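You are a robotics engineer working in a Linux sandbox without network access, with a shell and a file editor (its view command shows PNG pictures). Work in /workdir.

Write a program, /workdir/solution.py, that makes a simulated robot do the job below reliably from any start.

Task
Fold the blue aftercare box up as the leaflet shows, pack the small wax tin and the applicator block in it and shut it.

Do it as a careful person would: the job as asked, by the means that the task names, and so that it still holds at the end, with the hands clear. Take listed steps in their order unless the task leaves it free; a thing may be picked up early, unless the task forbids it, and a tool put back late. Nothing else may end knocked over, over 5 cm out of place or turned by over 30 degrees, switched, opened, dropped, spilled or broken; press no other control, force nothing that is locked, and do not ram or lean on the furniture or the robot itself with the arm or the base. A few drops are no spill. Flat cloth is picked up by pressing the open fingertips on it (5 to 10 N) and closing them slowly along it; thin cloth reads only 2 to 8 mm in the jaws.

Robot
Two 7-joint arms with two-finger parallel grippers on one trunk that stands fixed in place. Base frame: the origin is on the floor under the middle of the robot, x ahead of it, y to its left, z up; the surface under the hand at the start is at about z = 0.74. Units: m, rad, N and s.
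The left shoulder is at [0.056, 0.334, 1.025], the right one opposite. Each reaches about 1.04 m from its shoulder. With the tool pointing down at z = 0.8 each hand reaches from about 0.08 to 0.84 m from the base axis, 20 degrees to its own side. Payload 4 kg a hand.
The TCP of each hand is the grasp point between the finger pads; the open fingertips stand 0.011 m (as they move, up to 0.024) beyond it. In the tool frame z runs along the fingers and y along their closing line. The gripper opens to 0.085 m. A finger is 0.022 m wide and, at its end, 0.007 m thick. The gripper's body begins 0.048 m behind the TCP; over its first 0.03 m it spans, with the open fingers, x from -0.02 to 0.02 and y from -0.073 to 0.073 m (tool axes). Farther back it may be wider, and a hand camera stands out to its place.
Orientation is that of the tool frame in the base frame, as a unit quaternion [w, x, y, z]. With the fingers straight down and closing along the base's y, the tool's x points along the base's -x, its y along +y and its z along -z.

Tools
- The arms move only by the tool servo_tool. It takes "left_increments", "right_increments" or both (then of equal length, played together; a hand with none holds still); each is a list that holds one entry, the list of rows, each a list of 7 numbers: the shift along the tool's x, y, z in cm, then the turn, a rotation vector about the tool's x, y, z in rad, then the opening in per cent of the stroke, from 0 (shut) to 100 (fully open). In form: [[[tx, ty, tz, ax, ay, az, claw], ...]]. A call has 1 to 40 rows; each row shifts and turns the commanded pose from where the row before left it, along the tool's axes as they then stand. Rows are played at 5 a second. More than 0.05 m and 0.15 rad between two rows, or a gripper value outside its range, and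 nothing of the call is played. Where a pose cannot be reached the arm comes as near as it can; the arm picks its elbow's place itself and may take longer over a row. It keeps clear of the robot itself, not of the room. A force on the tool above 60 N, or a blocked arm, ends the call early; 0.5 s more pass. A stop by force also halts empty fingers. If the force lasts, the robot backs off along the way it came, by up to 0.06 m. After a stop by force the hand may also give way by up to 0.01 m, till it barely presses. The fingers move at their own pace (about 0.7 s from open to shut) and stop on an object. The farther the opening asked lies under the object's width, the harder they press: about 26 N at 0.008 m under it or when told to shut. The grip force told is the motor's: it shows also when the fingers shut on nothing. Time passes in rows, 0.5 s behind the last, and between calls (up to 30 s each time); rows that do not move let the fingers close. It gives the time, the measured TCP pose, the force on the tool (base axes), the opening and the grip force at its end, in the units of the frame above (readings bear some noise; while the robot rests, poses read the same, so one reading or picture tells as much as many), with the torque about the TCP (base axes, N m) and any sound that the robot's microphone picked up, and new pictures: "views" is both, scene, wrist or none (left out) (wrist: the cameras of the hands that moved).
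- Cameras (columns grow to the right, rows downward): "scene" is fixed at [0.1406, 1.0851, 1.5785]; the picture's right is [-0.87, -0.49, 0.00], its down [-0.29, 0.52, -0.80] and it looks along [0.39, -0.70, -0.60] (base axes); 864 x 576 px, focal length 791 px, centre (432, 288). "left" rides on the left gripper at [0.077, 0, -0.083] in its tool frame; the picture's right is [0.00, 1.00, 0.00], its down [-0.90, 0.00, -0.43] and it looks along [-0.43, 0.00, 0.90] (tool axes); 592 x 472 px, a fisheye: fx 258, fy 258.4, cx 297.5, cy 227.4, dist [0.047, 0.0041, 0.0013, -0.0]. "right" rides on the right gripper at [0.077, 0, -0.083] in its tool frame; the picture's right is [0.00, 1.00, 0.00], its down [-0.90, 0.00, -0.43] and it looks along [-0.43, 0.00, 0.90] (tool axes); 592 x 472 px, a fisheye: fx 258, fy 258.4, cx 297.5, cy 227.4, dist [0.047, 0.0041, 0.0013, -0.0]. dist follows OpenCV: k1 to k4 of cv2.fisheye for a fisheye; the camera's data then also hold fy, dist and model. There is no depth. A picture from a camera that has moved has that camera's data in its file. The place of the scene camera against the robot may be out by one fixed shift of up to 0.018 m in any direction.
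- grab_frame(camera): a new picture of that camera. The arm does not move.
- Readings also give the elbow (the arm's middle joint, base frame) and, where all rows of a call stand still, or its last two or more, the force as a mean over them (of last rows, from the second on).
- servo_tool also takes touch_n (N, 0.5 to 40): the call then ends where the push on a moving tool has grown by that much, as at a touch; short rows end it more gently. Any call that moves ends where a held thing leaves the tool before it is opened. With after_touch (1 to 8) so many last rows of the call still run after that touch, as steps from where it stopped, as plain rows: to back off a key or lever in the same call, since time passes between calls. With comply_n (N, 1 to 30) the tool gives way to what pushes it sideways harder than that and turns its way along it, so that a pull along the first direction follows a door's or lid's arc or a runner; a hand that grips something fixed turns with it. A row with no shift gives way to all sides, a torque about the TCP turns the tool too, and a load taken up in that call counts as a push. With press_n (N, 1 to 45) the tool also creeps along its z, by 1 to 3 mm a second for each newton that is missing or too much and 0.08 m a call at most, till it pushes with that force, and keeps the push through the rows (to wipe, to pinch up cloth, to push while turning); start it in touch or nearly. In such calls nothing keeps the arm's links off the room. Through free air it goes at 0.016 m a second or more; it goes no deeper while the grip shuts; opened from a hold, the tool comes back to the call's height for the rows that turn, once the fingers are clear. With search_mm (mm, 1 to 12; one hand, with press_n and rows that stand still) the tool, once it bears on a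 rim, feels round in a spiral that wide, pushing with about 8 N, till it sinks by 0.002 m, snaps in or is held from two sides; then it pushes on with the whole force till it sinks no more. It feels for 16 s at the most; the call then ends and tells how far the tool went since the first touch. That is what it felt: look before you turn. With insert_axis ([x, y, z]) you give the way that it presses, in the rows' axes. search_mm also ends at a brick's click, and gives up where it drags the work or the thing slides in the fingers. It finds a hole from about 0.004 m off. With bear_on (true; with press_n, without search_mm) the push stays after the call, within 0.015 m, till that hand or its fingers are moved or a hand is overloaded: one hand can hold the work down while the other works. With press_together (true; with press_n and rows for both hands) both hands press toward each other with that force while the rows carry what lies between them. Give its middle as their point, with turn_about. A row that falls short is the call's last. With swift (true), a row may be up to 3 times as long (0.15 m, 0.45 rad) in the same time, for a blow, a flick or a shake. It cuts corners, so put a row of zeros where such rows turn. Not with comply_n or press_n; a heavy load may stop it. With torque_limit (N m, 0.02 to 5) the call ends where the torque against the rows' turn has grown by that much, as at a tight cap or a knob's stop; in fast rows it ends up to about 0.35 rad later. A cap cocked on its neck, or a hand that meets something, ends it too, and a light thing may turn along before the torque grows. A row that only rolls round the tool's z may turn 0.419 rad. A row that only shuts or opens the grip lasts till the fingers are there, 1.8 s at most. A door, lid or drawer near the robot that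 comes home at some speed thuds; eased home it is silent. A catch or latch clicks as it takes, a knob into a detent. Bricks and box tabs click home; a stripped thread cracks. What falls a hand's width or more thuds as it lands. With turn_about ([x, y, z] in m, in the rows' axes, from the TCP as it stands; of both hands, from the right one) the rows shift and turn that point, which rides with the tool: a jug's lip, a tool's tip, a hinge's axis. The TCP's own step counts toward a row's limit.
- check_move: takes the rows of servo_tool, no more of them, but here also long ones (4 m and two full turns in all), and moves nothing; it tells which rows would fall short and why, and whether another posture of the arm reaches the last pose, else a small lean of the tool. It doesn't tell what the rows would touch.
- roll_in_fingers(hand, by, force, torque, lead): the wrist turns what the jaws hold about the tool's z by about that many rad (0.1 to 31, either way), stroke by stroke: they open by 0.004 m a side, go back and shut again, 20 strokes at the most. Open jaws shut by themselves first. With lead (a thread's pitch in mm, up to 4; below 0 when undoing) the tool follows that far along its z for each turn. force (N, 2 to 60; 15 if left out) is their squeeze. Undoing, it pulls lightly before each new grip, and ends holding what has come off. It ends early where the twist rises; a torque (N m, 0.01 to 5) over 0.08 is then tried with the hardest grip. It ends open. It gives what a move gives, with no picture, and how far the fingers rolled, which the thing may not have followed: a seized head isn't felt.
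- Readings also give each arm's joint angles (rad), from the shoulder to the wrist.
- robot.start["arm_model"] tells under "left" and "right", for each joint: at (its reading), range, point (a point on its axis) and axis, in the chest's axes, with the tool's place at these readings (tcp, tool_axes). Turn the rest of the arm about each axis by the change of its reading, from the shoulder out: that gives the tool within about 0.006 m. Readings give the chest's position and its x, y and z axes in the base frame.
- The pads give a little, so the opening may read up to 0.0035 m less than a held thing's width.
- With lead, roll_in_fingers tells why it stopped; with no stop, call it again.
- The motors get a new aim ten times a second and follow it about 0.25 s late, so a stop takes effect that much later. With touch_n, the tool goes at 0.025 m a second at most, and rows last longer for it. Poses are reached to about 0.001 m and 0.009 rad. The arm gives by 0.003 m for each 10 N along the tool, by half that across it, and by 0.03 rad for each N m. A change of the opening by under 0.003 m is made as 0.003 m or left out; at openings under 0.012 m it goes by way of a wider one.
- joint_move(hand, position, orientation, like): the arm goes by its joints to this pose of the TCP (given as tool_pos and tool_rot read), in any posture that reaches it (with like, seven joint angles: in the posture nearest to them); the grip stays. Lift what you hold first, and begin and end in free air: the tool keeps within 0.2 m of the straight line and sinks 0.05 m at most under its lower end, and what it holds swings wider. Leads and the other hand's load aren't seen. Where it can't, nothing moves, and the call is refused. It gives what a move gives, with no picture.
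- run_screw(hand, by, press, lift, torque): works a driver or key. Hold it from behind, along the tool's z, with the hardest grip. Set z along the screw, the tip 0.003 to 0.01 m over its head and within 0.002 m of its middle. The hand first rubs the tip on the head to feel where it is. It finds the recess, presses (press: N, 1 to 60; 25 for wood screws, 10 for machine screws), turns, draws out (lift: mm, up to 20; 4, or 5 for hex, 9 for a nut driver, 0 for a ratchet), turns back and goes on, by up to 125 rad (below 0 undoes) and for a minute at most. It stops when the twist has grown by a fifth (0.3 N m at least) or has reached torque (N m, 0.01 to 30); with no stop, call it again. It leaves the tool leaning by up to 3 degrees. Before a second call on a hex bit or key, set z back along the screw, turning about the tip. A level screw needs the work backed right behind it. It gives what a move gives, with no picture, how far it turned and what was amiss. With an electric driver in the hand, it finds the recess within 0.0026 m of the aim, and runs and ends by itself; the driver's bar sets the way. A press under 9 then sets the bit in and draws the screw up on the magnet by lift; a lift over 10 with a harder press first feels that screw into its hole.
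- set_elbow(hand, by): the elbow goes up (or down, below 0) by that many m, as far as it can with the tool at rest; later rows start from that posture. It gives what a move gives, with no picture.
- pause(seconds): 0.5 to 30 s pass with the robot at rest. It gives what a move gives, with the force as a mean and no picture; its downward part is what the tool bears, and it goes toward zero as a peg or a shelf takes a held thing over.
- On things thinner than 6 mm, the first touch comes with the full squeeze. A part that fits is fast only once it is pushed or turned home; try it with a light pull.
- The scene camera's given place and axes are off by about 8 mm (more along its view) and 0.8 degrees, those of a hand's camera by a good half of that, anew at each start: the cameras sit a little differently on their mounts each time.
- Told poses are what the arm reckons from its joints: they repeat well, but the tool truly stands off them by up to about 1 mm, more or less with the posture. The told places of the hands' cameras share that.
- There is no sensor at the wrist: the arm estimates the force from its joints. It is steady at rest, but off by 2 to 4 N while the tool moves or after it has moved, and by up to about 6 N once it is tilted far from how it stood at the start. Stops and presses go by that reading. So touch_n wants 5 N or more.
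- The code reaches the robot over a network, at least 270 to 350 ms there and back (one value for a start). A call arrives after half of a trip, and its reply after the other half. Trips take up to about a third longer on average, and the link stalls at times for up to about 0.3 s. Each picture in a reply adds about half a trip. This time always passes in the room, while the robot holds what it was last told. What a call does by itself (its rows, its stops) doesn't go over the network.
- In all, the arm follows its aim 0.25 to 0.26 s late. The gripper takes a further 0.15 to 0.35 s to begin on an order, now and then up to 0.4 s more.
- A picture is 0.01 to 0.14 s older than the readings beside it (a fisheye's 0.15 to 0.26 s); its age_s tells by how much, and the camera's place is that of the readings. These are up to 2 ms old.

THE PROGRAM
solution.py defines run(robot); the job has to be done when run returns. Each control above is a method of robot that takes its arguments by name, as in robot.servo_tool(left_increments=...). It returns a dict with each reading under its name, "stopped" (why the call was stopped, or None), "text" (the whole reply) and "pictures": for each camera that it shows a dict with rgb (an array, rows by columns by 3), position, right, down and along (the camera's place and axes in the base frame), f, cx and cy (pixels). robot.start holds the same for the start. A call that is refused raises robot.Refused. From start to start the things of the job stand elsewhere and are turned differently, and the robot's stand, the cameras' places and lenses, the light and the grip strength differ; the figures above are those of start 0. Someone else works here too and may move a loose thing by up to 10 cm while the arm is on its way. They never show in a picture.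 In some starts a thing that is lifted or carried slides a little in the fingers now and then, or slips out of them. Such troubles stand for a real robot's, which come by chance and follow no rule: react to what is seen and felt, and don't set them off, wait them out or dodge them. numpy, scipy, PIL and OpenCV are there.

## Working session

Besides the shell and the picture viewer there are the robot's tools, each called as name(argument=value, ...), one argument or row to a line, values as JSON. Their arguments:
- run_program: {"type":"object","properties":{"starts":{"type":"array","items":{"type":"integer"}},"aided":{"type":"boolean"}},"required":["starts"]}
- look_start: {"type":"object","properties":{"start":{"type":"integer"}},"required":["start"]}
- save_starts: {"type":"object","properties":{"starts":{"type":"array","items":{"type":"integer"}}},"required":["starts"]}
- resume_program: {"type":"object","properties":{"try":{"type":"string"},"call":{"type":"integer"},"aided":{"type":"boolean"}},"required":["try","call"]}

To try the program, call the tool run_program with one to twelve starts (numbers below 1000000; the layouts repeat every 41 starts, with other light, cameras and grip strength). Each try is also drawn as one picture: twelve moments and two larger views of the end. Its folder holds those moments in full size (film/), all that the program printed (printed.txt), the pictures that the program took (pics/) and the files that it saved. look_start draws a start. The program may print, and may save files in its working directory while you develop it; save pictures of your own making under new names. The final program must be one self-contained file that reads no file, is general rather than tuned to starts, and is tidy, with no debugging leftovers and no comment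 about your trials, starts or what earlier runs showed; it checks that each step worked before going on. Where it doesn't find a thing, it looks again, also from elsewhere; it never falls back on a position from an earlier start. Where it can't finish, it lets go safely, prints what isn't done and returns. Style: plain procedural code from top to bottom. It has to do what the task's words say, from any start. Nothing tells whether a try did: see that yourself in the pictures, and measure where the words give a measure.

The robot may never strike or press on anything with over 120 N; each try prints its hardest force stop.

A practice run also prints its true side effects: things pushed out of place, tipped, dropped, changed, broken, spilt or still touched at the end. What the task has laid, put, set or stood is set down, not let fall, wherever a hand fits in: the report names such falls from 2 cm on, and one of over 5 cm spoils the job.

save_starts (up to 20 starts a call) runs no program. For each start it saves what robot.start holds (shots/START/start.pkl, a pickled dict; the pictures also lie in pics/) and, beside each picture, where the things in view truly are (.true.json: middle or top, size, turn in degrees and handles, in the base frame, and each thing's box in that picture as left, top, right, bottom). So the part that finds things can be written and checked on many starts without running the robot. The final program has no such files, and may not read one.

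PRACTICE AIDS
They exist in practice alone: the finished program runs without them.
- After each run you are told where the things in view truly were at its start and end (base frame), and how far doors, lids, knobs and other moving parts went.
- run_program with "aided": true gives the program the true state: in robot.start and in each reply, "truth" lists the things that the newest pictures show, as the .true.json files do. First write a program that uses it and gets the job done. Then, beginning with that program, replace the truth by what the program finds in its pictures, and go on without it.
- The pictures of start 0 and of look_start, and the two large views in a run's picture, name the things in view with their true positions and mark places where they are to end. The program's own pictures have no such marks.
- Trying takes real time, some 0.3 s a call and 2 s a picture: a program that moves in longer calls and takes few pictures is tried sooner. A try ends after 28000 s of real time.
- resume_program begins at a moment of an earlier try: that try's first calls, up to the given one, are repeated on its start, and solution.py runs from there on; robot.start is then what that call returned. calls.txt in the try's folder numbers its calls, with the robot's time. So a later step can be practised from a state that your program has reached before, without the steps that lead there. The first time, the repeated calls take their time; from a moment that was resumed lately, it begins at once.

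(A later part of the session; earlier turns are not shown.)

```bash
cd /workdir && md5sum solution.py && wc -l solution.py && ls && ls -d */107* 2>/dev/null | head -20; cat dev/mont.py
```

```text
f10e96e0204595a083904abb17eb457e  solution.py
1577 solution.py
dev
pics
runs
shots
solution.py
src
start0
runs/107_start2035
runs/107_start2036
runs/107_start2037
runs/107_start2038
runs/107_start2039
runs/107_start2040
runs/107_start2041
runs/107_start2042
runs/107_start2043
runs/107_start2044
runs/107_start2056
runs/107_start2061
import sys,glob,os
from PIL import Image, ImageDraw
# usage: mont.py cols scale files...   (files relative to latest run or with run prefix N:)
cols=int(sys.argv[1]); sc=float(sys.argv[2])
last=sorted(glob.glob('/workdir/runs/*'))[-1]
fs=[]
for a in sys.argv[3:]:
    if ':' in a: n,a=a.split(':'); n,_,st=n.partition('.'); last=glob.glob(f"/workdir/runs/{int(n):03d}_start{st or '*'}")[0]
    fs+=sorted(glob.glob(f'{last}/{a}' if '/' in a else f'{last}/pics/{a}*.png'))
ims=[Image.open(f).convert('RGB') for f in fs]
w=int(max(i.width for i in ims)*sc); h=int(max(i.height for i in ims)*sc)
M=Image.new('RGB',(w*cols,h*((len(ims)+cols-1)//cols)))
for k,(i,f) in enumerate(zip(ims,fs)):
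    i=i.resize((int(i.width*sc),int(i.height*sc)),Image.LANCZOS).point(lambda v:int(255*(v/255)**0.75)); ImageDraw.Draw(i).text((3,3),os.path.basename(f),fill=(255,255,0)); M.paste(i,(k%cols*w,k//cols*h))
M.save('/workdir/dev/m.png'); print(M.size,len(ims))
```

```bash
cd /workdir && sed -n 1,520p solution.py
```

```text
"""Fold the blue aftercare box as the leaflet shows, pack the tin and the block, and shut it.

Lengths are in mm and angles in degrees. Moves are written in the box frame: its origin is on
the table under the middle of the box floor, y points to the lid, x away from the robot, z up.
The hand at the box's front end is F, the one at its lid end is B.
"""
import re
from types import SimpleNamespace

import cv2
import numpy as np
from scipy.spatial import cKDTree
from scipy.spatial.transform import Rotation

TABLE = 740.0
SHOULDER = {'left': np.array([60.0, 334.0, 1025.0]), 'right': np.array([60.0, -334.0, 1025.0])}
MIDDLE_SPIN = {'left': 145, 'right': -145}
WRIST_BEHIND_TCP = 310.0
WRIST_NEAREST, WRIST_REACH = 265.0, 722.0
DOWN = np.diag([-1.0, 1.0, -1.0])
STAY = (None, None, None)
SIDES = (-1, 1)
TRIES = 8

F, B = 'right', 'left'
box = SimpleNamespace(origin=np.array([0.0, 0.0, TABLE]), axes=np.eye(3), angle={})
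arms = SimpleNamespace(robot=None, reading=None, aim={}, holder=None, clicks=0)
mount = {'left': np.zeros(6), 'right': np.zeros(6), 'scene': np.zeros(6)}
room = SimpleNamespace(inside=None, clear=None, things={}, workplace=None)


class Trouble(Exception):
    """A step did not come out as it should."""


def vec(*values):
    return np.array(values, float)


def cos(a):
    return np.cos(np.radians(a))


def sin(a):
    return np.sin(np.radians(a))


def turn(axis, a=1.0):
    return cv2.Rodrigues(np.radians(np.asarray(axis, float) * a))[0]


def rx(a):
    return turn((1, 0, 0), a)


def ry(a):
    return turn((0, 1, 0), a)


def rz(a):
    return turn((0, 0, 1), a)


def heading(v):
    return np.degrees(np.arctan2(v[1], v[0]))


def wrap(a, period=360):
    return (a + period / 2) % period - period / 2


# ---------------------------------------------------------------- the card

def card_panels():
    """Each panel of the flat blank: parent, a point on its crease, crease axis, outline."""
    def strip(y0, w0, y1, w1):
        return [(-w0, y0), (w0, y0), (w1, y1), (-w1, y1)]

    panels = {'floor': (None, (0, 0), (1, 0), strip(-81.6, 76.5, 81.6, 76.5))}
    for name, parent, y0, w0, y1, w1 in (
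            ('front', 'floor', -81.6, 77.5, -132.5, 77.5), ('top', 'front', -132.5, 74, -139.3, 74),
            ('inner', 'top', -139.3, 74, -189.5, 71), ('back', 'floor', 81.7, 75, 132.7, 75),
            ('lid', 'back', 132.7, 72, 285.6, 72), ('flap', 'lid', 285.6, 67, 327.5, 56)):
        panels[name] = (parent, (0, y0), (np.sign(y0), 0), strip(y0, w0, y1, w1))
    for s in SIDES:
        side = [(76.5, -78.2), (76.5, 78.2), (127.5, 78.2), (127.5, -78.2)]
        wing = [(72, 279), (72, 136), (91, 146), (105, 163), (115, 188), (115, 261)]
        panels['side', s] = ('floor', (s * 76.5, 0), (0, -s), [(s * x, y) for x, y in side])
        panels['wing', s] = ('lid', (s * 72, 0), (0, -s), [(s * x, y) for x, y in wing])
        for e, tip in ((-1, 138.5), (1, 137)):
            ear = [(79, 78.2), (125.5, 78.2), (125.5, 118), (115, tip), (79, tip)]
            panels['ear', s, e] = (('side', s), (0, e * 78.2), (e, 0), [(s * x, e * y) for x, y in ear])
    return panels


def card_edges():
    """Points along all panel borders: panel number, place, outward normal, and if it is a cut."""
    rows = []
    for number, (name, (_, _, _, outline)) in enumerate(PANELS.items()):
        corners = np.array(outline, float)
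        creases = [p for key, p in PANELS.items() if p[0] == name or key == name != 'floor']
        for a, b in zip(corners, np.roll(corners, -1, 0)):
            length = np.linalg.norm(b - a)
            out = vec(b[1] - a[1], a[0] - b[0]) / length
            out *= np.sign(out @ (a - corners.mean(0)))
            cut = not any(abs(out @ axis) < 0.01 and abs(out @ (a - point)) < 2
                          for _, point, axis, _ in creases)
            count = int(length / 6)
            rows += [(number, *(a + (b - a) * (i + 1) / (count + 1)), 1.5, *out, 0, cut)
                     for i in range(count)]
    rows = np.array(rows)
    return rows[:, 0].astype(int), rows[:, 1:4], rows[:, 4:7], rows[:, 7] > 0


PANELS = card_panels()
EDGE_PANEL, EDGE_POINT, EDGE_OUT, EDGE_CUT = card_edges()


def panel_places(origin, axes, angle):
    """The turn and shift that take each panel from the flat blank to the base frame."""
    places = {None: (axes, origin)}
    for name, (parent, point, axis, _) in PANELS.items():
        rot, shift = places[parent]
        pivot = vec(*point, 1.5)
        fold = turn((*axis, 0), angle.get(name, 0))
        places[name] = (rot @ fold, shift + rot @ (pivot - fold @ pivot))
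    return np.array([places[n][0] for n in PANELS]), np.array([places[n][1] for n in PANELS])


def on_lid(back, lid, x, along, off):
    """The point that lies so far along the lid from its crease and so far off its inner side."""
    return vec(x, 81.7, 1.5) + rx(back) @ (vec(0, 51, 0) + rx(lid) @ vec(0, along, off))


# ---------------------------------------------------------------- moving

ACROSS = rz(180) @ DOWN  # jaws close along the box's y, camera on the far side
TOE = (11, 0, 0)  # the edge of the shut fingertips on the camera's side
HEEL = (-11, 0, 0)


def end_of(hand):
    return -1 if hand == F else 1


def outward(hand, lean=0, tilt=0):
    """Jaws close along the box's x; the camera and the lean are toward the hand's own end."""
    return rx(-end_of(hand) * lean) @ ry(tilt) @ rz(-end_of(hand) * 90) @ DOWN


def tip_length(gap):
    """How far the fingertips stand beyond the TCP at this opening."""
    return 24 - 54.8 * (0.993 - np.sqrt(1 - (0.12 + gap / 159) ** 2))


def at(point, rot, gap, spot=(0, 0, 0)):
    """The pose that puts this spot of the fingertips on the point."""
    return vec(*point) - rot @ (vec(*spot) + (0, 0, tip_length(gap))), rot, gap


def jaws(gap):
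    return [(None, None, gap), STAY, STAY, STAY]


def dwell(seconds):
    """Keep still; a bent crease takes some seconds to set."""
    return [STAY] * (5 * seconds)


def to_base(point):
    return box.origin + np.asarray(point) @ box.axes.T


def to_box(point):
    return (np.asarray(point) - box.origin) @ box.axes


def mirror():
    return np.diag([1, np.sign(np.linalg.det(box.axes)), 1])


def measured(hand):
    w, x, y, z = arms.reading[hand + '_tool_rot']
    return np.array(arms.reading[hand + '_tool_pos']) * 1000, Rotation.from_quat([x, y, z, w]).as_matrix()


def opening(hand):
    return arms.reading[hand + '_opening'] * 1000


def holds(hand):
    return arms.reading[hand + '_finger_force'] > 4 and opening(hand) > 1.5


def force(hand):
    return np.array(arms.reading[hand + '_force']) @ box.axes


def aimed(hand):
    return to_box(arms.aim[hand][0])


def yielded(hand):
    """How far what the hand touches keeps it from where it is aimed."""
    return to_box(measured(hand)[0]) - aimed(hand)


def lean_and_spin(hand, rot):
    """Split an orientation into its lean and its spin, within the range of the hand's last joint."""
    axis = np.cross((0, 0, -1), rot[:, 2])
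    size = np.linalg.norm(axis) + 1e-12
    lean = axis / size * np.degrees(np.arctan2(size, -rot[2, 2]))
    return lean, MIDDLE_SPIN[hand] + wrap(heading((turn(-lean) @ rot @ DOWN)[:, 0]) - MIDDLE_SPIN[hand])


def within_reach(hand, place, pointing, spare):
    """The place itself or, where the arm is too short for it, the nearest one toward the shoulder."""
    arm = place - WRIST_BEHIND_TCP * pointing - SHOULDER[hand]
    share = np.sqrt(max(0, (WRIST_REACH - spare) ** 2 - arm[2] ** 2)) / np.linalg.norm(arm[:2])
    return place - vec(*arm[:2], 0) * max(0, 1 - share)


def trace(hand, waypoints, step):
    """Cut a path into poses of the base frame, one for each row; high in the air it keeps within reach."""
    place, rot, gap = arms.aim[hand]
    lean, spin = lean_and_spin(hand, rot)
    poses = []
    for point, rot, new_gap in waypoints:
        new_place = place if point is None else to_base(point)
        new_lean, new_spin = (lean, spin) if rot is None else lean_and_spin(hand, box.axes @ rot @ mirror())
        if point is not None and new_place[2] > TABLE + 170:
            new_place = within_reach(hand, new_place, -turn(new_lean)[:, 2], 15)
        gap = gap if new_gap is None else new_gap
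        swing = np.linalg.norm(new_lean - lean) + abs(new_spin - spin)
        count = int(max(np.linalg.norm(new_place - place) / step, swing / 8.3)) + 1
        for t in np.linspace(0, 1, count + 1)[1:]:
            between = turn(lean + (new_lean - lean) * t) @ rz(spin + (new_spin - spin) * t) @ DOWN
            poses.append((place + (new_place - place) * t, between, gap))
        place, lean, spin = new_place, new_lean, new_spin
    return poses


def rows_for(hand, poses):
    rows = []
    for pose in poses:
        place, rot, _ = arms.aim[hand]
        swing = Rotation.from_matrix(rot.T @ pose[1]).as_rotvec()
        rows.append(vec(*rot.T @ (pose[0] - place) / 10, *swing, min(100, pose[2] / 0.85)).tolist())
        arms.aim[hand] = pose
    return rows


def play(paths, step=35, carrying=False, **options):
    """Move the hands along their paths together; a hand that holds the box down keeps its push."""
    if arms.holder:
        paths = {arms.holder: [STAY], **paths}
    poses = {hand: trace(hand, path, step) for hand, path in paths.items()}
    count = max(map(len, poses.values()))
    poses = {hand: part + part[-1:] * (count - len(part)) for hand, part in poses.items()}
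    for first in range(0, count, 40):
        before = dict(arms.aim)
        rows = {hand + '_increments': [rows_for(hand, part[first:first + 40])] for hand, part in poses.items()}
        try:
            arms.reading = arms.robot.servo_tool(**rows, **options)
        except arms.robot.Refused as refusal:
            arms.aim = before
            raise Trouble(f'a move was refused: {refusal}')
        text = arms.reading['text']
        arms.clicks += sum(line.count('click') for line in text.splitlines() if line.startswith('heard'))
        stopped = arms.reading['stopped'] or ''.join(re.findall('.*out of reach.*', text))
        if not stopped:
            continue
        row = re.search(r'row (\d+)', stopped)
        last = min(count, first + (int(row[1]) if row else 1)) - 1
        for hand, part in poses.items():
            halted = arms.reading['stopped'] or hand + ' hand' in stopped
            arms.aim[hand] = (*measured(hand), part[last][2]) if halted else part[last]
        if 'as was asked' in stopped:
            break
        if carrying or 'left the tool' not in stopped:
            raise Trouble(stopped)
        rest = {hand: [(to_box(p), box.axes.T @ r @ mirror(), gap) for p, r, gap in part[last:]]
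                for hand, part in poses.items()}
        return play(rest, step, **options)
    return arms.reading


def go(hand, *waypoints, **options):
    return play({hand: waypoints}, **options)


def true_aim(hand):
    """Stops leave the aim a little off; a hand at rest in free air shows by how much."""
    (place, rot, gap), (true_place, true_rot) = arms.aim[hand], measured(hand)
    share = 1.0 if np.linalg.norm(true_place - place) > 3 else 0.5
    drift = Rotation.from_matrix(true_rot @ rot.T).as_rotvec(degrees=True)
    arms.aim[hand] = place + (true_place - place) * share, turn(drift, share) @ rot, gap


def above(hand, height):
    """The waypoint with the TCP at least so high: straight up, or as near to that as the arm reaches."""
    place, rot, _ = arms.aim[hand]
    return to_box(within_reach(hand, vec(*place[:2], max(place[2], TABLE + height)), rot[:, 2], 5)), None, None


def softness_of(hand):
    """By how many mm the arm gives under one newton from below."""
    return 0.25 + 1.3e-6 * ((measured(hand)[0] - SHOULDER[hand])[:2] ** 2).sum()


def bear(hand, push):
    """Press down with about this force, by aiming under what the fingertips nearly touch."""
    sag = rz(heading(measured(hand)[0] - SHOULDER[hand])) @ (-0.33, 0, -1) @ box.axes
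    softness = softness_of(hand)
    push = min(push, 25 / softness)
    unloaded = force(hand)
    go(hand, (aimed(hand) - (0, 0, 4), None, None),
       (aimed(hand) - (0, 0, 4) + 0.8 * push * softness * sag, None, None), STAY, step=4)
    felt = force(hand) - unloaded
    depth = vec(felt[0], felt[1], 0) / 1.45 + (push - felt[2]) * softness * sag - yielded(hand)
    depth *= min(1, 27 / np.linalg.norm(depth))
    go(hand, (aimed(hand) + yielded(hand) + depth, None, None), STAY, step=4)
    arms.holder = hand
    if force(hand)[2] - unloaded[2] < 0.5 * push:
        raise Trouble('the fingertips found nothing to press on')


def let_go(hand, height):
    """Ease off whatever push the hand has, then lift it."""
    here = aimed(hand) + yielded(hand)
    if arms.holder == hand:
        arms.holder = None
    go(hand, (here, None, None), (vec(here[0], here[1], max(here[2] + 10, height)), None, None), step=12)


def hold_floor(hand, y, push, lean):
    rot = outward(hand, lean)
    go(hand, above(hand, 100), at((0, y, 75), rot, 0, TOE), STAY, at((0, y, 7), rot, 0, TOE))
    bear(hand, push)
    if (aimed(hand) + yielded(hand))[2] > 36:
        raise Trouble('the fingertips did not get down to the floor of the box')


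def base_pose(x, y, height, spin, gap):
    """An upright pose over a place of the base frame."""
    return at(to_box((x, y, TABLE + height)), box.axes.T @ rz(spin) @ DOWN @ mirror(), gap)


def is_twisted(hand):
    joints = arms.reading[hand + '_joint angles']
    return joints[1] < 0 or joints[5] < 0 or max(abs(joints[2]), abs(joints[4])) > 1.9 or abs(joints[6]) > 2.9


def unwind(hand):
    """Bring the arm into the posture from which its wrist can make all the turns of the job."""
    side = np.sign(SHOULDER[hand][1])
    x, y, z, w = Rotation.from_matrix(rz(side * 90) @ DOWN).as_quat()
    for place in ((0.44, side * 0.3, 1.06), (0.38, side * 0.45, 1.12)):
        try:
            arms.reading = arms.robot.joint_move(hand=hand, position=list(place), orientation=[w, x, y, z],
                                                 like=[-0.4, 0.4, -0.6, 1.5, 0.25, 1.4, 1.35])
        except arms.robot.Refused:
            continue
        arms.aim[hand] = (*measured(hand), arms.aim[hand][2])
        if not arms.reading['stopped']:
            return
    print(f'The {hand} arm did not get into its working posture.')


def stand_aside(hand):
    spin = lean_and_spin(hand, arms.aim[hand][1])[1]
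    go(hand, above(hand, 260), base_pose(330, 1.35 * SHOULDER[hand][1], 260, spin, 60), step=45)


def release(hand):
    """Open the jaws and ease off; a thing in them is first set down."""
    if holds(hand) and opening(hand) > 30 and arms.aim[hand][2] > 30:
        go(hand, (vec(*aimed(hand)[:2], 22), None, None), step=5, touch_n=8)
    if opening(hand) > 1.5:
        go(hand, *jaws(min(85, opening(hand) + 22)))
    let_go(hand, 0)


def back_off(hand):
    go(hand, (aimed(hand) - 60 * arms.aim[hand][1][:, 2] @ box.axes, None, None), step=15)


def rise(hand):
    go(hand, above(hand, 260), STAY, STAY)
    true_aim(hand)


def clear_hands():
    """Draw both hands back from the work, last the one that holds the box down."""
    for hand in sorted(SHOULDER, key=lambda name: name == arms.holder):
        for move in (release, back_off, rise):
            try:
                move(hand)
            except Trouble as trouble:
                print(f'The {hand} hand could not draw back fully: {trouble}')
    for hand in SHOULDER:
        if is_twisted(hand):
            unwind(hand)


# ---------------------------------------------------------------- seeing the card

GRIPPER_ROW = 310  # below this row a hand's camera sees mostly its own gripper
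FINGERTIP_ROW = 262


def views_of(reply):
    views = []
    for name, picture in reply['pictures'].items():
        rgb = cv2.GaussianBlur(np.asarray(picture['rgb'], np.float32), (0, 0), 0.6)
        red, blue = rgb[..., 0], rgb[..., 2]
        views.append(SimpleNamespace(
            name=name, data=picture, rgb=rgb, blue=(blue - red) / (blue + red + 20),
            gap=reply.get(name + '_opening', 0) * 1000, place=np.array(picture['position']) * 1000,
            axes=np.array([picture['right'], picture['down'], picture['along']]).T))
    return views


def camera_pose(view, error=None):
    error = mount[view.name] if error is None else error
    return view.place + view.axes @ error[:3], view.axes @ turn(error[3:])


def project(view, points, error=None):
    place, axes = camera_pose(view, error)
    x, y, z = np.moveaxis((points - place) @ axes, -1, 0)
    lens = view.data
    if lens.get('model') == 'fisheye':
        r = np.hypot(x, y) + 1e-9
        t = np.arctan2(r, z)
        scale = t * (1 + sum(k * t ** (2 * i + 2) for i, k in enumerate(lens['dist']))) / r
    else:
        scale = 1 / np.maximum(z, 1)
    return np.stack([lens['cx'] + lens['f'] * scale * x,
                     lens['cy'] + lens.get('fy', lens['f']) * scale * y], -1)


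def sample(image, pixels):
    return cv2.remap(image, pixels.astype(np.float32), None, cv2.INTER_LINEAR)


def covered(eye, points, places, reach):
    """Which lines from the eye to the edge points meet another panel before this far past them."""
    hit = np.zeros(len(points), bool)
    distance = np.linalg.norm(points - eye, axis=1)
    for number, (rot, shift, panel) in enumerate(zip(*places, PANELS.values())):
        start, way = (eye - shift) @ rot, (points - eye) @ rot
        corners = np.array(panel[3], float)
        border = np.roll(corners, -1, 0) - corners
        for level in (0, 3):
            t = (level - start[2]) / (way[:, 2] + 1e-9)
            d = (start[:2] + t[:, None] * way[:, :2])[:, None] - corners
            side = d[..., 0] * border[:, 1] - d[..., 1] * border[:, 0]
            within = (side > 0).all(1) | (side < 0).all(1)
            hit |= within & (EDGE_PANEL != number) & (t > 0) & ((t - 1) * distance < reach)
    return hit


def match_edges(view, places, width):
    """Pair the card's visible edges with steps from blue to tan or wood up to width mm away."""
    eye = camera_pose(view)[0]
    rot, shift = places[0][EDGE_PANEL], places[1][EDGE_PANEL]
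    to_eye = eye - np.einsum('nij,nj->ni', rot, EDGE_POINT) - shift
    distance = np.linalg.norm(to_eye, axis=1)
    to_eye /= distance[:, None]
    facing = (rot[:, :, 2] * to_eye).sum(1)
    flat = EDGE_POINT + np.outer(np.sign(facing), (0, 0, 1.5)) + EDGE_OUT * ~EDGE_CUT[:, None]
    point = np.einsum('nij,nj->ni', rot, flat) + shift
    out = np.einsum('nij,nj->ni', rot, EDGE_OUT)
    pixel = project(view, point)
    normal = (project(view, point + np.cross(out, rot[:, :, 2])) - pixel)[:, ::-1] * (1, -1)
    normal /= np.linalg.norm(normal, axis=1, keepdims=True) + 1e-9
    normal *= np.sign((normal * (project(view, point + out) - pixel)).sum(1))[:, None]
    shown = (abs(facing) > 0.08) & ~covered(eye, point, places, -2.5)
    shown &= EDGE_CUT & ((out * to_eye).sum(1) > 0.35) | ~covered(eye, point + 4 * out, places, 1e4)

    per_mm = view.data['f'] / distance
    span = int(min(60, width * per_mm.max())) + 5
    steps = np.arange(-span, span + 1)
    across = pixel[:, None] + steps[:, None] * normal[:, None]
    blue, tint = sample(view.blue, across), sample(view.rgb, across) @ (-1, 0, 1)
    runs = np.lib.stride_tricks.sliding_window_view(blue, 6, axis=1)
    before, after = runs[..., 2], runs[..., 3]
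    step = (before > 0) & (after <= 0) & (runs[..., :3].max(2) > 0.18) & (runs[..., 3:].min(2) < -0.08)
    offset = np.where(step, steps[2:-3] - 0.15 + before / (abs(before - after) + 1e-9), 1e3)
    offset = offset[np.arange(len(offset)), abs(offset).argmin(1)]
    found = shown & (abs(offset) < np.maximum(width * per_mm, 1.5))
    bare = sample(view.rgb, project(view, point - 4 * out)[None])[0] @ (1, 0, -1.15) > 20
    plain = ((tint > 20 + 0.4 * tint[:, [span]]) | (abs(steps) > (width + 3) * per_mm[:, None])).all(1)
    missing = shown & ~found & (bare | plain) & (pixel[:, 1] < GRIPPER_ROW - 10)
    return SimpleNamespace(found=found, missing=missing, flat=flat, normal=normal,
                           pixel=pixel + offset[:, None] * normal, per_mm=per_mm, off=offset / per_mm)


def fit(views, creases=(), cameras=(), widths=(14, 8, 5, 3)):
    """Refine the box's place, these creases and these camera mounts; tell if the model fits."""
    spread = np.array([30, 30, 10] + [20] * len(creases) + [8, 8, 15, 1.5, 1.5, 1.5] * len(cameras))

    def state(x):
        angle = {**box.angle, **{name: x[3 + i] + box.angle.get(name, 0) for i, name in enumerate(creases)}}
        errors = {**mount, **dict(zip(cameras, x[3 + len(creases):].reshape(-1, 6)))}
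        return box.origin + (x[0], x[1], 0), rz(x[2]) @ box.axes, angle, errors

    def misfit(x):
        *pose, errors = state(x)
        rots, shifts = panel_places(*pose)
        parts = []
        for view, m in zip(views, matches):
            k = m.found
            point = np.einsum('nij,nj->ni', rots[EDGE_PANEL[k]], m.flat[k]) + shifts[EDGE_PANEL[k]]
            miss = ((project(view, point, errors[view.name]) - m.pixel[k]) * m.normal[k]).sum(1)
            parts.append(miss / m.per_mm[k])
        return np.concatenate(parts)

    x, old_mount = np.zeros(len(spread)), dict(mount)
```

```bash
cd /workdir && for s in 2035 2036 2037 2038; do echo $s; ls runs/107_start$s/pics/*.png | xargs -n1 basename | tail -12 | tr '\n' ' '; echo; done; ls runs/107_start2035 runs/107_start2035/film
```

```text
2035
228_right.png 229_right.png 235_right.png 236_right.png 237_right.png 240_right.png 244_right.png 246_left.png 246_right.png 254_right.png 263_left.png 263_right.png 
2036
212_right.png 213_right.png 218_right.png 220_right.png 221_right.png 224_right.png 227_right.png 229_left.png 229_right.png 238_right.png 247_left.png 247_right.png 
2037
198_right.png 200_right.png 205_right.png 206_right.png 207_right.png 210_right.png 214_right.png 216_left.png 216_right.png 225_right.png 233_left.png 233_right.png 
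2038
209_left.png 209_right.png 211_right.png 212_right.png 213_right.png 216_right.png 220_right.png 222_left.png 222_right.png 231_right.png 240_left.png 240_right.png 
runs/107_start2035:
calls.txt
film
film.png
pics
printed.txt
solution.py

runs/107_start2035/film:
00_0s.png
01_25s.png
02_67s.png
03_96s.png
04_130s.png
05_170s.png
06_264s.png
07_332s.png
08_423s.png
09_529s.png
10_727s.png
11_836s.png
```

```bash
cd /workdir && sed -n 520,1050p solution.py
```

```text
    x, old_mount = np.zeros(len(spread)), dict(mount)
    for width in np.repeat(widths, 2):
        places = panel_places(*state(x)[:3])
        mount.update(state(x)[3])
        matches = [match_edges(view, places, width) for view in views]
        miss = misfit(x)
        slope = np.array([misfit(x + 0.1 * unit) - miss for unit in np.eye(len(x))]).T * 10
        change = np.zeros(len(x))
        for _ in range(5):
            weighted = slope.T / (1 + ((miss + slope @ change) * 3 / width) ** 2) / 4
            change = -np.linalg.solve(weighted @ slope + np.diag(spread ** -2.0),
                                      weighted @ miss + x / spread ** 2)
        x = x + change
    found = sum(m.found.sum() for m in matches)
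    good = found >= 25 and sum(m.missing.sum() for m in matches) < 0.2 * found
    mount.update(state(x)[3] if good else old_mount)
    if good:
        box.origin, box.axes, box.angle = state(x)[:3]
    return good


def read_crease(views, name):
    """Measure the angle of one crease."""
    def agreement(angle):
        places = panel_places(box.origin, box.axes, {**box.angle, name: angle})
        matches = [match_edges(view, places, 4) for view in views]
        return sum((1 - np.minimum(m.off[m.found] ** 2, 16) / 32).sum() - m.missing.sum() for m in matches)

    box.angle[name] = max(range(-60 if name[0] == 'ear' else 0, 118, 3),
                          key=lambda angle: agreement(angle) - abs(angle - box.angle.get(name, 0)) / 50)


def watch(hand, *waypoints):
    """Move, come to rest in free air and take pictures."""
    views = views_of(go(hand, *waypoints, STAY, STAY, views='wrist'))
    true_aim(hand)
    return views


def search_box(views):
    """Find the box, folded as it is, within 12 cm of where it was."""
    places = panel_places(box.origin, box.axes, box.angle)
    rot, shift = places[0][EDGE_PANEL], places[1][EDGE_PANEL]
    pairs = np.array([np.einsum('nij,nj->ni', rot, EDGE_POINT + off * EDGE_OUT) + shift for off in (-8, 9)])
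    shifts = vec(*[(x, y, 0) for x in range(-120, 121, 8) for y in range(-120, 121, 8)])
    yaws = np.arange(-30, 31, 3)
    scores = -np.add.outer(abs(yaws) / 5, np.linalg.norm(shifts, axis=1) / 20)
    for view in views:
        rim = pairs[:, ~covered(camera_pose(view)[0], pairs[1], places, 1e4)][:, ::2] - box.origin
        for row, yaw in zip(scores, yaws):
            inner, outer = project(view, (rim @ rz(yaw).T)[:, None] + box.origin + shifts[:, None])
            row += ((sample(view.blue, inner) > 0.1) & (sample(view.blue, outer) < 0)).sum(1)
    i, j = np.unravel_index(scores.argmax(), scores.shape)
    box.origin, box.axes = box.origin + shifts[j], rz(yaws[i]) @ box.axes


def inspect(views, *creases, cameras=()):
    """Bring the box's place and these creases up to date."""
    origin, axes, angle = box.origin, box.axes, box.angle
    for wide, names in ((False, creases), (True, creases), (False, (*reversed(angle), *creases))):
        box.origin, box.axes, box.angle = origin, axes, dict(angle)
        if wide:
            search_box(views)
        fit(views)
        for name in names:
            read_crease(views, name)
        if fit(views, list(dict.fromkeys(names)), cameras):
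            return
    box.origin, box.axes, box.angle = origin, axes, angle
    raise Trouble('the box does not look as it should')


# ---------------------------------------------------------------- the table and the loose things

CELL = 4
MAP_CORNER = vec(60, -760)
MAP = np.stack(np.meshgrid(np.arange(290), np.arange(440), indexing='ij'), -1) * CELL + MAP_CORNER
SIZE = {'tin': (56, 56), 'block': (80, 50)}
RADIUS = {'tin': 28, 'block': 46}
PACKED_AT = {'tin': vec(0, -31, 0), 'block': vec(0, 40, 0)}
OUTLINE = np.vstack([EDGE_POINT[EDGE_CUT][::4, :2], *[(x, y) for x in (-55, 0, 55) for y in range(-130, 290, 50)]])


def from_above(view, image, grid, height):
    return sample(image, project(view, np.dstack([grid, np.full(grid.shape[:2], TABLE + height)])))


def disc(cells):
    return cv2.getStructuringElement(cv2.MORPH_ELLIPSE, (cells, cells))


def footprint(origin, axes, shape, corner):
    """The cells of a map that the flat blank covers."""
    mask = np.zeros(shape, np.uint8)
    for panel in PANELS.values():
        cells = (origin[:2] + np.array(panel[3]) @ axes[:2, :2].T - corner) / CELL
        cv2.fillConvexPoly(mask, np.round(cells[:, ::-1]).astype(np.int32), 1)
    return mask


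def on_map(field, points):
    cells = np.clip(np.round((points - MAP_CORNER) / CELL).astype(int), 0, np.array(field.shape) - 1)
    return field[cells[..., 0], cells[..., 1]]


def depth_in(mask):
    """The distance to the border of a region, negative outside it."""
    mask = mask.astype(np.uint8)
    return CELL * (cv2.distanceTransform(mask, cv2.DIST_L2, 5).clip(0, 999)
                   - cv2.distanceTransform(1 - mask, cv2.DIST_L2, 5).clip(0, 999))


def find_blank(views):
    """Search the whole table for the flat blank, and true the hands' cameras on it."""
    blue = np.array([from_above(view, view.blue, MAP, 3) for view in views])
    votes = np.clip((blue > 0.2).sum(0) - (blue < -0.08).sum(0), -1, 1).astype(np.float32)
    guesses = []
    for yaw in range(0, 360, 4):
        shape = footprint(vec(0, 0), rz(yaw), (191, 191), vec(-95, -95) * CELL)
        score = cv2.filter2D(votes, -1, 2.0 * shape - cv2.dilate(shape, disc(13)), borderType=cv2.BORDER_CONSTANT)
        guesses.append((score.max() / shape.sum(), yaw, *MAP.reshape(-1, 2)[score.argmax()]))
    best = max(guesses)
    opposite = max(guess for guess in guesses if abs(wrap(guess[1] - best[1])) > 150)
    near = [view for view in views if view.name != 'scene']
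    for score, yaw, x, y in (best, opposite):
        box.origin, box.axes = vec(x, y, TABLE), rz(yaw) @ np.diag([1 if cos(yaw) > 0 else -1, 1, 1])
        if score > 0.6 and fit(near, cameras=tuple(SHOULDER), widths=(20, 12, 8, 5, 3)):
            return True
    return False


def past_fingers(view, point):
    """Whether a point shows in the part of a picture that the camera's own gripper leaves free."""
    column, row = project(view, point)
    between = abs(column - view.data['cx']) < view.gap - 15
    return view.name == 'scene' or 35 < row < (GRIPPER_ROW if between else FINGERTIP_ROW + 0.2 * view.gap)


def find_thing(views, name, grid=MAP):
    """The place and heading of the tin or the block, or None: where most pictures agree, as the nearest shows it."""
    cell = grid[1, 0, 0] - grid[0, 0, 0]
    length, width = SIZE[name]
    sightings = {}
    for number, view in enumerate(views):
        red, green, blue = np.moveaxis(from_above(view, view.rgb, grid, 17) + 8, -1, 0)
        shade = green / np.percentile(view.rgb[::4, ::4].max(2), 85)
        if name == 'tin':
            masks = [(green > 1.15 * red) & (green > share * blue) & (blue > 0.78 * green) for share in (0.78, 0.86)]
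        else:
            masks = [(abs(np.log(blue / red) - 0.04) < 0.32) & (shade > low) & (shade < high)
                     for low in (0, 0.1, 0.16, 0.24) for high in (0.42, 0.55, 0.72)]
        yellow = (green > 2 * blue) & (red > green) & (red < 1.4 * green)
        masks = [cv2.morphologyEx(mask.astype(np.uint8), cv2.MORPH_OPEN, disc(3 if cell > 2 else 9)) for mask in masks]
        for contour in [c for mask in masks for c in cv2.findContours(mask, cv2.RETR_LIST, cv2.CHAIN_APPROX_NONE)[0]]:
            border = grid[contour[:, 0, 1], contour[:, 0, 0]].astype(np.float32)
            middle, (a, b), yaw = cv2.minAreaRect(border)
            fill = cv2.contourArea(cv2.convexHull(border)) / max(a * b, 1)
            error = max(abs(max(a, b) + cell - length), abs(min(a, b) + cell - width))
            distance = np.linalg.norm(view.place - (*middle, TABLE))
            slant = np.linalg.norm(view.place[:2] - middle) / (view.place[2] - TABLE)
            if error > 7 + max(distance / 70, 14 * slant) or abs(fill - (0.79 if name == 'tin' else 0.95)) > 0.12:
                continue
            if not past_fingers(view, vec(*middle, TABLE + 17)):
                continue
            if room.inside is not None and on_map(room.inside, vec(*middle)) < -30:
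                continue
            apart = np.linalg.norm(grid - middle, axis=2)
            if name == 'block' and grid is MAP and yellow[apart < 70].sum() * cell ** 2 < 60:
                continue
            if name == 'tin' and red[apart < 15].max() < np.median(red[apart < 25]) + 25:
                continue
            strayed = 0 if grid is MAP else apart[len(grid) // 2, len(grid) // 2]
            sighting = distance + 50 * error + 3 * strayed, *middle, yaw if a > b else yaw + 90
            sightings[number] = min(sighting, sightings.get(number, sighting))
    if not sightings:
        return None
    doubt, x, y, yaw = np.array(list(sightings.values())).T
    best = (doubt - 1000 * (np.hypot(x - x[:, None], y - y[:, None]) < 45).sum(1)).argmin()
    best = np.where(np.hypot(x - x[best], y - y[best]) < 45, doubt, np.inf).argmin()
    room.things[name] = vec(x[best], y[best])
    return room.things[name], yaw[best]


def map_table(views):
    """Find the table's border, and what stands on it besides the blank and the two things."""
    blank = footprint(box.origin, box.axes, MAP.shape[:2], MAP_CORNER)
    ring = abs(depth_in(blank) + 35) < 15
    votes = np.zeros(MAP.shape[:2])
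    for view in views:
        red, green, blue = np.moveaxis(np.log(cv2.blur(from_above(view, view.rgb, MAP, 0), (3, 3)) + 4), -1, 0)
        warmth = red - blue
        warm = (warmth > 0.15) & (red > 3.7)
        if (ring & warm).sum() < 100:
            continue
        redness = red - green - 0.35 * warmth
        bright = warm & (warmth > 0.55 * np.median(warmth[ring & warm]))
        wood = abs(redness - np.median(redness[ring & warm])) < 0.06
        votes += bright * np.where(wood, 1, -0.7) * (0.6 if view.name == 'scene' else 1)
    known = depth_in(blank) > -14
    for name, place in room.things.items():
        known |= np.linalg.norm(MAP - place, axis=2) < RADIUS[name] + 18
    top = cv2.morphologyEx(((votes > 0) | known).astype(np.uint8), cv2.MORPH_OPEN, disc(17))
    labels = cv2.connectedComponents(top)[1]
    table = np.zeros_like(top)
    wood = top * (votes > 0) * (labels == on_map(labels, box.origin[:2]))
    cv2.fillConvexPoly(table, cv2.convexHull(cv2.findNonZero(cv2.morphologyEx(wood, cv2.MORPH_OPEN, disc(7)))), 1)
    room.inside = depth_in(table)
    taken = (room.inside > 25) & (votes <= 0) & ~known
    room.clear = -depth_in(cv2.morphologyEx(taken.astype(np.uint8), cv2.MORPH_OPEN, disc(7)))


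# The outermost places of the wrists, the room that the hands sweep, where the fingertips press
# on the card and where they come down beside it while the box is folded, all in the box frame.
FRONT_WRISTS = vec((33, -75, 350), (-5, -116, 420), (100, -175, 340), (82, -125, 305), (163, -246, 221),
                   (-163, -246, 221), (-140, -296, 221))
BACK_WRISTS = vec((208, 118, 325), (211, 151, 384), (98, 530, 420), (0, 82, 525), (0, 620, 280),
                  (-170, -24, 344), (0, 50, 375), (-97, 430, 335), (-211, 151, 317))
SWEPT = vec(*[(x, y) for x in (-150, 0, 120, 240) for y in range(-40, 161, 50)],
            *[(x, y) for x in (-120, 0, 100, 190) for y in (-150, -100, 210, 260, 310)],
            *[(x, y) for x in (-60, 20, 95) for y in (-270, -210, 360, 410, 450)])
PRESSED = vec((-15, 50), (0, -50), (-59, -77))
LANDINGS = vec(*[(s * x, y) for s in SIDES for x in (150, 190) for y in (10, 55)],
               (0, -210), (0, -240), (0, 350), (0, 375))


def choose_workplace():
    """Where both arms reach all of the blank with room to work; also the way there as outlines."""
    best = None
    spots = MAP[70:160:2, 130:320:2].reshape(-1, 1, 2)
    start_yaw = heading(box.axes[:, 0])
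    for yaw in [*range(-24, 25, 4), np.clip(start_yaw, -24, 24)]:
        def placed(points, share=1.0):
            axes = rz((yaw - start_yaw) * share) @ box.axes
            return box.origin[:2] + (spots - box.origin[:2]) * share + points[:, :2] @ axes[:2, :2].T

        def lack(room_left):
            return np.maximum(-room_left, 0).max(1)

        moved = np.linalg.norm(spots[:, 0] - box.origin[:2], axis=1) + 2 * abs(yaw - start_yaw)
        cost = 0.1 * moved + 0.8 * abs(yaw)
        for hand, wrists in ((F, FRONT_WRISTS), (B, BACK_WRISTS)):
            reach = np.hypot(np.linalg.norm(placed(wrists) - SHOULDER[hand][:2], axis=2),
                             wrists[:, 2] + TABLE - SHOULDER[hand][2])
            spare = np.minimum(WRIST_REACH - reach, reach - WRIST_NEAREST)
            cost += 40 * lack(spare) + 0.7 * lack(spare - 30)
        cost += 1.5 * lack(WRIST_REACH - 20 - np.linalg.norm(placed(PACKED_AT['block'][None]) - SHOULDER[F][:2], axis=2))
        cost += 20 * lack(on_map(room.inside, placed(PRESSED)) - 15)
        cost += 1.5 * lack(on_map(room.inside, placed(vec(*PANELS['floor'][3]))) - 15)
        cost += 0.7 * lack(on_map(room.inside, placed(vec((0, -195), (0, 335)))) - 15)
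        clear = on_map(room.clear, placed(SWEPT))
        cost += 10 * lack(clear - 10) + 0.5 * lack(clear - 40)
        way = np.concatenate([placed(OUTLINE, share) for share in (0.3, 0.65, 1)] + [placed(LANDINGS)], 1)
        cost += 5 * lack(on_map(room.clear, way) - 5)
        for name, place in room.things.items():
            overlap = lack(np.linalg.norm(way - place, axis=2) - RADIUS[name] - 10)
            cost += 30 * (overlap > 0) + 0.3 * overlap
        i = cost.argmin()
        if best is None or cost[i] < best[0]:
            best = cost[i], spots[i, 0], yaw, way[i]
    return best[1:]


# ---------------------------------------------------------------- handling the tin and the block

def surveys():
    """Pictures of the table from one pair of viewpoints after another, and last from under the lid."""
    for left, right in (((470, 275), (500, -55)), ((430, 600), (460, 150)), ((470, 80), (450, -420))):
        paths = {hand: [above(hand, 280), base_pose(*place, 280, spin, 85), STAY]
                 for hand, place, spin in (('left', left, 90), ('right', right, -90))}
        yield views_of(play(paths, views='both'))
    place = to_base((0, 200, 0))[:2]
    if under_lid(place):
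        stand_aside(F)
        yield watch(B, ducking(B, place, 205, short=True))


def under_lid(place):
    x, y, _ = to_box((*place, TABLE))
    return box.angle.get('back', 0) > 10 and abs(x) < 105 and 100 < y < 300


def in_tray(place):
    return box.angle.get('front', 0) > 80 and abs(to_box((*place, TABLE))).max() < 78


def reach_to(hand, place):
    return np.linalg.norm(place - SHOULDER[hand][:2], axis=-1)


def hand_for(place):
    """The hand with the easier way to a place; the other one makes room."""
    hand, other = (B, F) if under_lid(place) else sorted((F, B), key=lambda key: max(640, reach_to(key, place)))
    stand_aside(other)
    return hand


def reaching(hand, place, height, short=False):
    """Shut fingers over a place, or so far short that they do not hide it; the farther, the more they lean."""
    arm = rz(heading(place - SHOULDER[hand][:2]))
    lean = np.interp(reach_to(hand, place), (400, 560, 730, 890), (8, 25, 25, 55))
    shortfall = 95 + height * sin(lean - 30) + max(0, reach_to(hand, place) - 1000)
    point = vec(*place, TABLE + height) - arm[:, 0] * short * shortfall
    return at(to_box(point), box.axes.T @ arm @ ry(-lean) @ ACROSS @ mirror(), 0, HEEL)


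def ducking(hand, place, height, short=False):
    """The same for a place under the lid: the fingers come in flat from behind."""
    behind = 1.2 * max(0, height - 20) + 40 * short
    return at(to_box((*place, TABLE + height)) + (0, behind, 0), rx(-50 * end_of(hand)) @ ACROSS, 0, (0, -7, 0))


def approach_to(place):
    return ducking if under_lid(place) else reaching


def around(place):
    return np.stack(np.meshgrid(*[np.arange(-170, 171)] * 2, indexing='ij'), -1) + place


def hover_over(name):
    """Go to a loose thing and see it from above; if it is gone, search the table for it."""
    elsewhere = surveys()
    for _ in range(6):
        place = room.things[name]
        hand = hand_for(place)
        views = watch(hand, above(hand, 230), approach_to(place)(hand, place, 205, short=True))
        seen = find_thing(views, name, around(place))
        if seen and np.linalg.norm(seen[0] - place) < 50 and (hand == B or not under_lid(seen[0])):
            return hand, *seen
        if not seen and not any(find_thing(views, name) for views in elsewhere):
            break
    raise Trouble(f'the {name} was not found')


def confirm(views, name):
    """See a thing once more, from close by, just before touching it."""
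    place = room.things[name]
    seen = find_thing(views, name, around(place))
    if not seen or np.linalg.norm(seen[0] - place) > 25:
        raise Trouble(f'the {name} is no longer where it was')
    return seen


def card_points():
    """Points along the edges of the box as it is folded now, in the base frame."""
    rots, shifts = panel_places(box.origin, box.axes, box.angle)
    return np.einsum('nij,nj->ni', rots[EDGE_PANEL], EDGE_POINT) + shifts[EDGE_PANEL]


def card_gap(places, lowest=0, highest=999):
    """How far places lie from those edges of the box that are between two heights."""
    card = card_points() - (0, 0, TABLE)
    return cKDTree(card[(card[:, 2] > lowest) & (card[:, 2] < highest), :2]).query(places)[0]


def safe_height(point):
    """How high the hand has to be over this place of the box frame to pass the card."""
    card = to_box(card_points())
    apart = np.maximum(np.linalg.norm(card[:, :2] - point[:2], axis=1) - 70, 0)
    return max(45, (card[:, 2] + 45 - 1.5 * apart).max())


def other_gap(places, name):
    other = next(key for key in SIZE if key != name)
    return np.linalg.norm(places - room.things[other], axis=-1) - RADIUS[other]


def free_spot(name, hand, reserved=None):
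    """The nearest place where the thing is easy to take: off reserved places, or else with a clear way to it."""
    start, radius = room.things[name], RADIUS[name]
    spots = MAP[::2, ::2][(room.inside > 55)[::2, ::2]]

    def gaps(places):
        return np.array([card_gap(places, 0, 45), on_map(room.clear, places), other_gap(places, name)]) - radius

    reach = reach_to(hand, spots)
    margins = [650 - reach, reach - 420, on_map(room.clear, spots) - 125, card_gap(spots, 62) - 125,
               *(gaps(spots) - 45)]
    if reserved is not None:
        margins += [3 * (cKDTree(reserved).query(spots)[0] - radius - 30)]
    else:
        for share in np.linspace(0.1, 0.9, 9):
            margins += [*3 * (gaps(start + (spots - start) * share) - np.minimum(gaps(start[None]) - 4, 10))]
    cost = np.linalg.norm(spots - start, axis=1) - 20 * np.minimum(margins, 0).sum(0)
    return spots[cost.argmin()]


def slide_thing(hand, name, goal):
    """Slide a loose thing with a fingertip on its top."""
    over = approach_to(room.things[name])
    height = np.clip(safe_height(over(hand, room.things[name], 85, short=True)[0]), 85, 205)
    place, _ = confirm(watch(hand, over(hand, room.things[name], height, short=True)), name)
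    go(hand, over(hand, place, height - 15), over(hand, place, 30))
    if not go(hand, over(hand, place, 6), step=4, touch_n=5)['stopped']:
        raise Trouble(f'the {name} is no longer where it was')
    top = 6 + (aimed(hand) - over(hand, place, 6)[0])[2]
    level = top - 1 - 5 * softness_of(hand)
    end = goal + 5 * (goal - place) / (1 + np.linalg.norm(goal - place))
    go(hand, *[over(hand, point, level) for point in np.linspace(place, end, 8)], STAY,
       over(hand, end, top + 10), over(hand, end, 70), step=10)
    room.things[name] = goal


def best_grip(name, hand, place, yaw):
    """The room to spare for the fingers and the camera, and the upright grip that has most of it."""
    half = SIZE[name][1] / 2
    choices = []
    for spin in np.arange(0, 360, 15 if name == 'tin' else 180) + yaw:
        rot = rz(spin) @ DOWN
        fingers = place + np.outer((-half - 22, -half - 8, half + 8, half + 22), rot[:2, 1])
        body = place + vec((100, 0), (50, 0), (0, 0), (-65, 0), (0, 75), (0, -75)) @ rot[:2, :2].T
        spare = min(*card_gap(fingers, 8) - 13, *card_gap(body, 62) - 20, *on_map(room.clear, body),
                    *other_gap(fingers[1:3], name) - 10, 25)
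        twist = abs(wrap(spin - MIDDLE_SPIN[hand]))
        choices.append((spare - 0.02 * twist - 5 * max(0, twist - 135), spare, spin))
    _, spare, spin = max(choices)
    return spare, base_pose(*place, 0, spin, 0)[1]


def take(name, hand, place, yaw):
    """Grip a thing from above, first sliding it to where that can be done; tell with which hand."""
    for _ in range(4):
        spare, rot = best_grip(name, hand, place, yaw)
        if spare > 0 and reach_to(hand, place) < 685 and not under_lid(place):
            break
        slide_thing(hand, name, to_base(PACKED_AT[name])[:2] if in_tray(place) else free_spot(name, hand))
        hand, place, yaw = hover_over(name)
    else:
        raise Trouble(f'the {name} does not lie free to be taken')
    width = SIZE[name][1]
    place, yaw = confirm(watch(hand, at(to_box((*place, TABLE + 200)), rot, 85),
                               at(to_box((*place, TABLE + 115)), rot, 85)), name)
    rot = best_grip(name, hand, place, yaw)[1] if name == 'block' else rot
    gap = width + (10 if in_tray(place) else 22)
    place, _ = confirm(watch(hand, *[at(to_box((*place, TABLE + z)), rot, gap) for z in (75, 62, 50, 38)]), name)
    x, y, _ = to_box((*place, TABLE))
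    if go(hand, at((x, y, 30), rot, gap), (at((x, y, 5 + 3 * in_tray(place)), rot, width)[0], rot, gap),
          step=5, touch_n=10)['stopped']:
        raise Trouble(f'the fingers did not get down round the {name}')
    go(hand, *jaws(width - 12))
    if not holds(hand) or opening(hand) > width + 5:
        go(hand, *jaws(gap))
        raise Trouble(f'the {name} did not come into the fingers')
    return hand


def carry(hand, name, goal, rot=None):
    """Take the load to above a place of the box frame, low over the table and rising only over the card."""
    now = box.axes.T @ arms.aim[hand][1] @ mirror()
    rot = now if rot is None else rot
    spins = [lean_and_spin(hand, box.axes @ each @ mirror())[1] * mirror()[1, 1] for each in (now, rot)]
    path = []
    for t in np.linspace(0, 1, 16):
        point = aimed(hand)[:2] * (1 - t) + goal[:2] * t
        path.append((vec(*point, safe_height(point)), rz((spins[0] - spins[1]) * (1 - t)) @ rot, None))
    try:
        return views_of(go(hand, *path, STAY, STAY, step=25, carrying=True, views='wrist'))
    finally:
        room.things[name] = measured(hand)[0][:2]


def set_down(hand, name):
    """Lower the load till it stands, let go of it and look at it."""
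    go(hand, (vec(*aimed(hand)[:2], 21), None, None), step=5, touch_n=8, carrying=True)
    if aimed(hand)[2] > 42:
        raise Trouble(f'the {name} did not go down to its place')
    go(hand, *jaws(SIZE[name][1] + 8), above(hand, 100), step=12)
    return confirm(watch(hand, above(hand, 130), (None, None, 85)), name)


# ---------------------------------------------------------------- setting out

def slide_box(spot, yaw):
    """Slide and turn the blank with the fingertips of both hands."""
    grips = {F: vec(0, -105, 0), B: vec(0, 175, 0)}

    def over(hand, height, share=0.0):
        place = (box.origin + rz(swing * share) @ box.axes @ grips[hand])[:2] + way * share
        return reaching(hand, place, height)

    def look_from(height):
        paths = {hand: [above(hand, height), over(hand, height), STAY, STAY] for hand in grips}
        return views_of(play(paths, views='wrist'))

    way, swing = vec(0, 0), 0
    for attempt in range(4):
        inspect(look_from(190), cameras=tuple(grips))
        way, swing = spot - box.origin[:2], wrap(yaw - heading(box.axes[:, 0]))
        length = np.linalg.norm(way) + 2.5 * abs(swing)
        if np.linalg.norm(way) < 10 + 5 * attempt and abs(swing) < 3 + attempt:
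            return
        if not fit(look_from(45)):
            raise Trouble('the blank is no longer where it was')
        play({hand: [over(hand, 7)] for hand in grips}, step=15)
        shares = np.linspace(0, 1.03 + 6 / length, int(length / 8) + 3)
        paths = {hand: [over(hand, 7, share) for share in shares] for hand in grips}
        travel = {hand: np.linalg.norm(path[-1][0] - path[0][0]) for hand, path in paths.items()}
        for hand, path in paths.items():
            bear(hand, 7 + 13 * (travel[hand] / max(travel.values())) ** 2)  # the blank pivots under the lighter hand
            paths[hand] = [(point + aimed(hand) - path[0][0], rot, gap) for point, rot, gap in path]
        play(paths)
        for hand in grips:
            let_go(hand, 60)
        box.origin, box.axes = vec(*spot, TABLE), rz(swing) @ box.axes
    raise Trouble('the blank does not follow the fingers')


def find_all():
    """Find the blank, the tin and the block, and map the table round them."""
    global F, B
    views = [] if room.things else views_of(arms.robot.start)
    for more in surveys():
        views += more
        if not find_blank(views):
            continue
        map_table(views)
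        if all(find_thing(views, name) for name in SIZE):
            F, B = ('right', 'left') if np.linalg.det(box.axes) > 0 else ('left', 'right')
            return map_table(views)
    raise Trouble('the blank, the tin and the block were not all found')


def set_out():
    """Slide the blank to where both arms reach it, clearing its way first, and true the cameras on it."""
    for hand in SHOULDER:
        unwind(hand)
    for _ in range(4):
        find_all()
        spot, yaw, way = choose_workplace()
        in_the_way = [name for name, place in room.things.items()
                      if np.linalg.norm(way - place, axis=1).min() < RADIUS[name] + 10]
```

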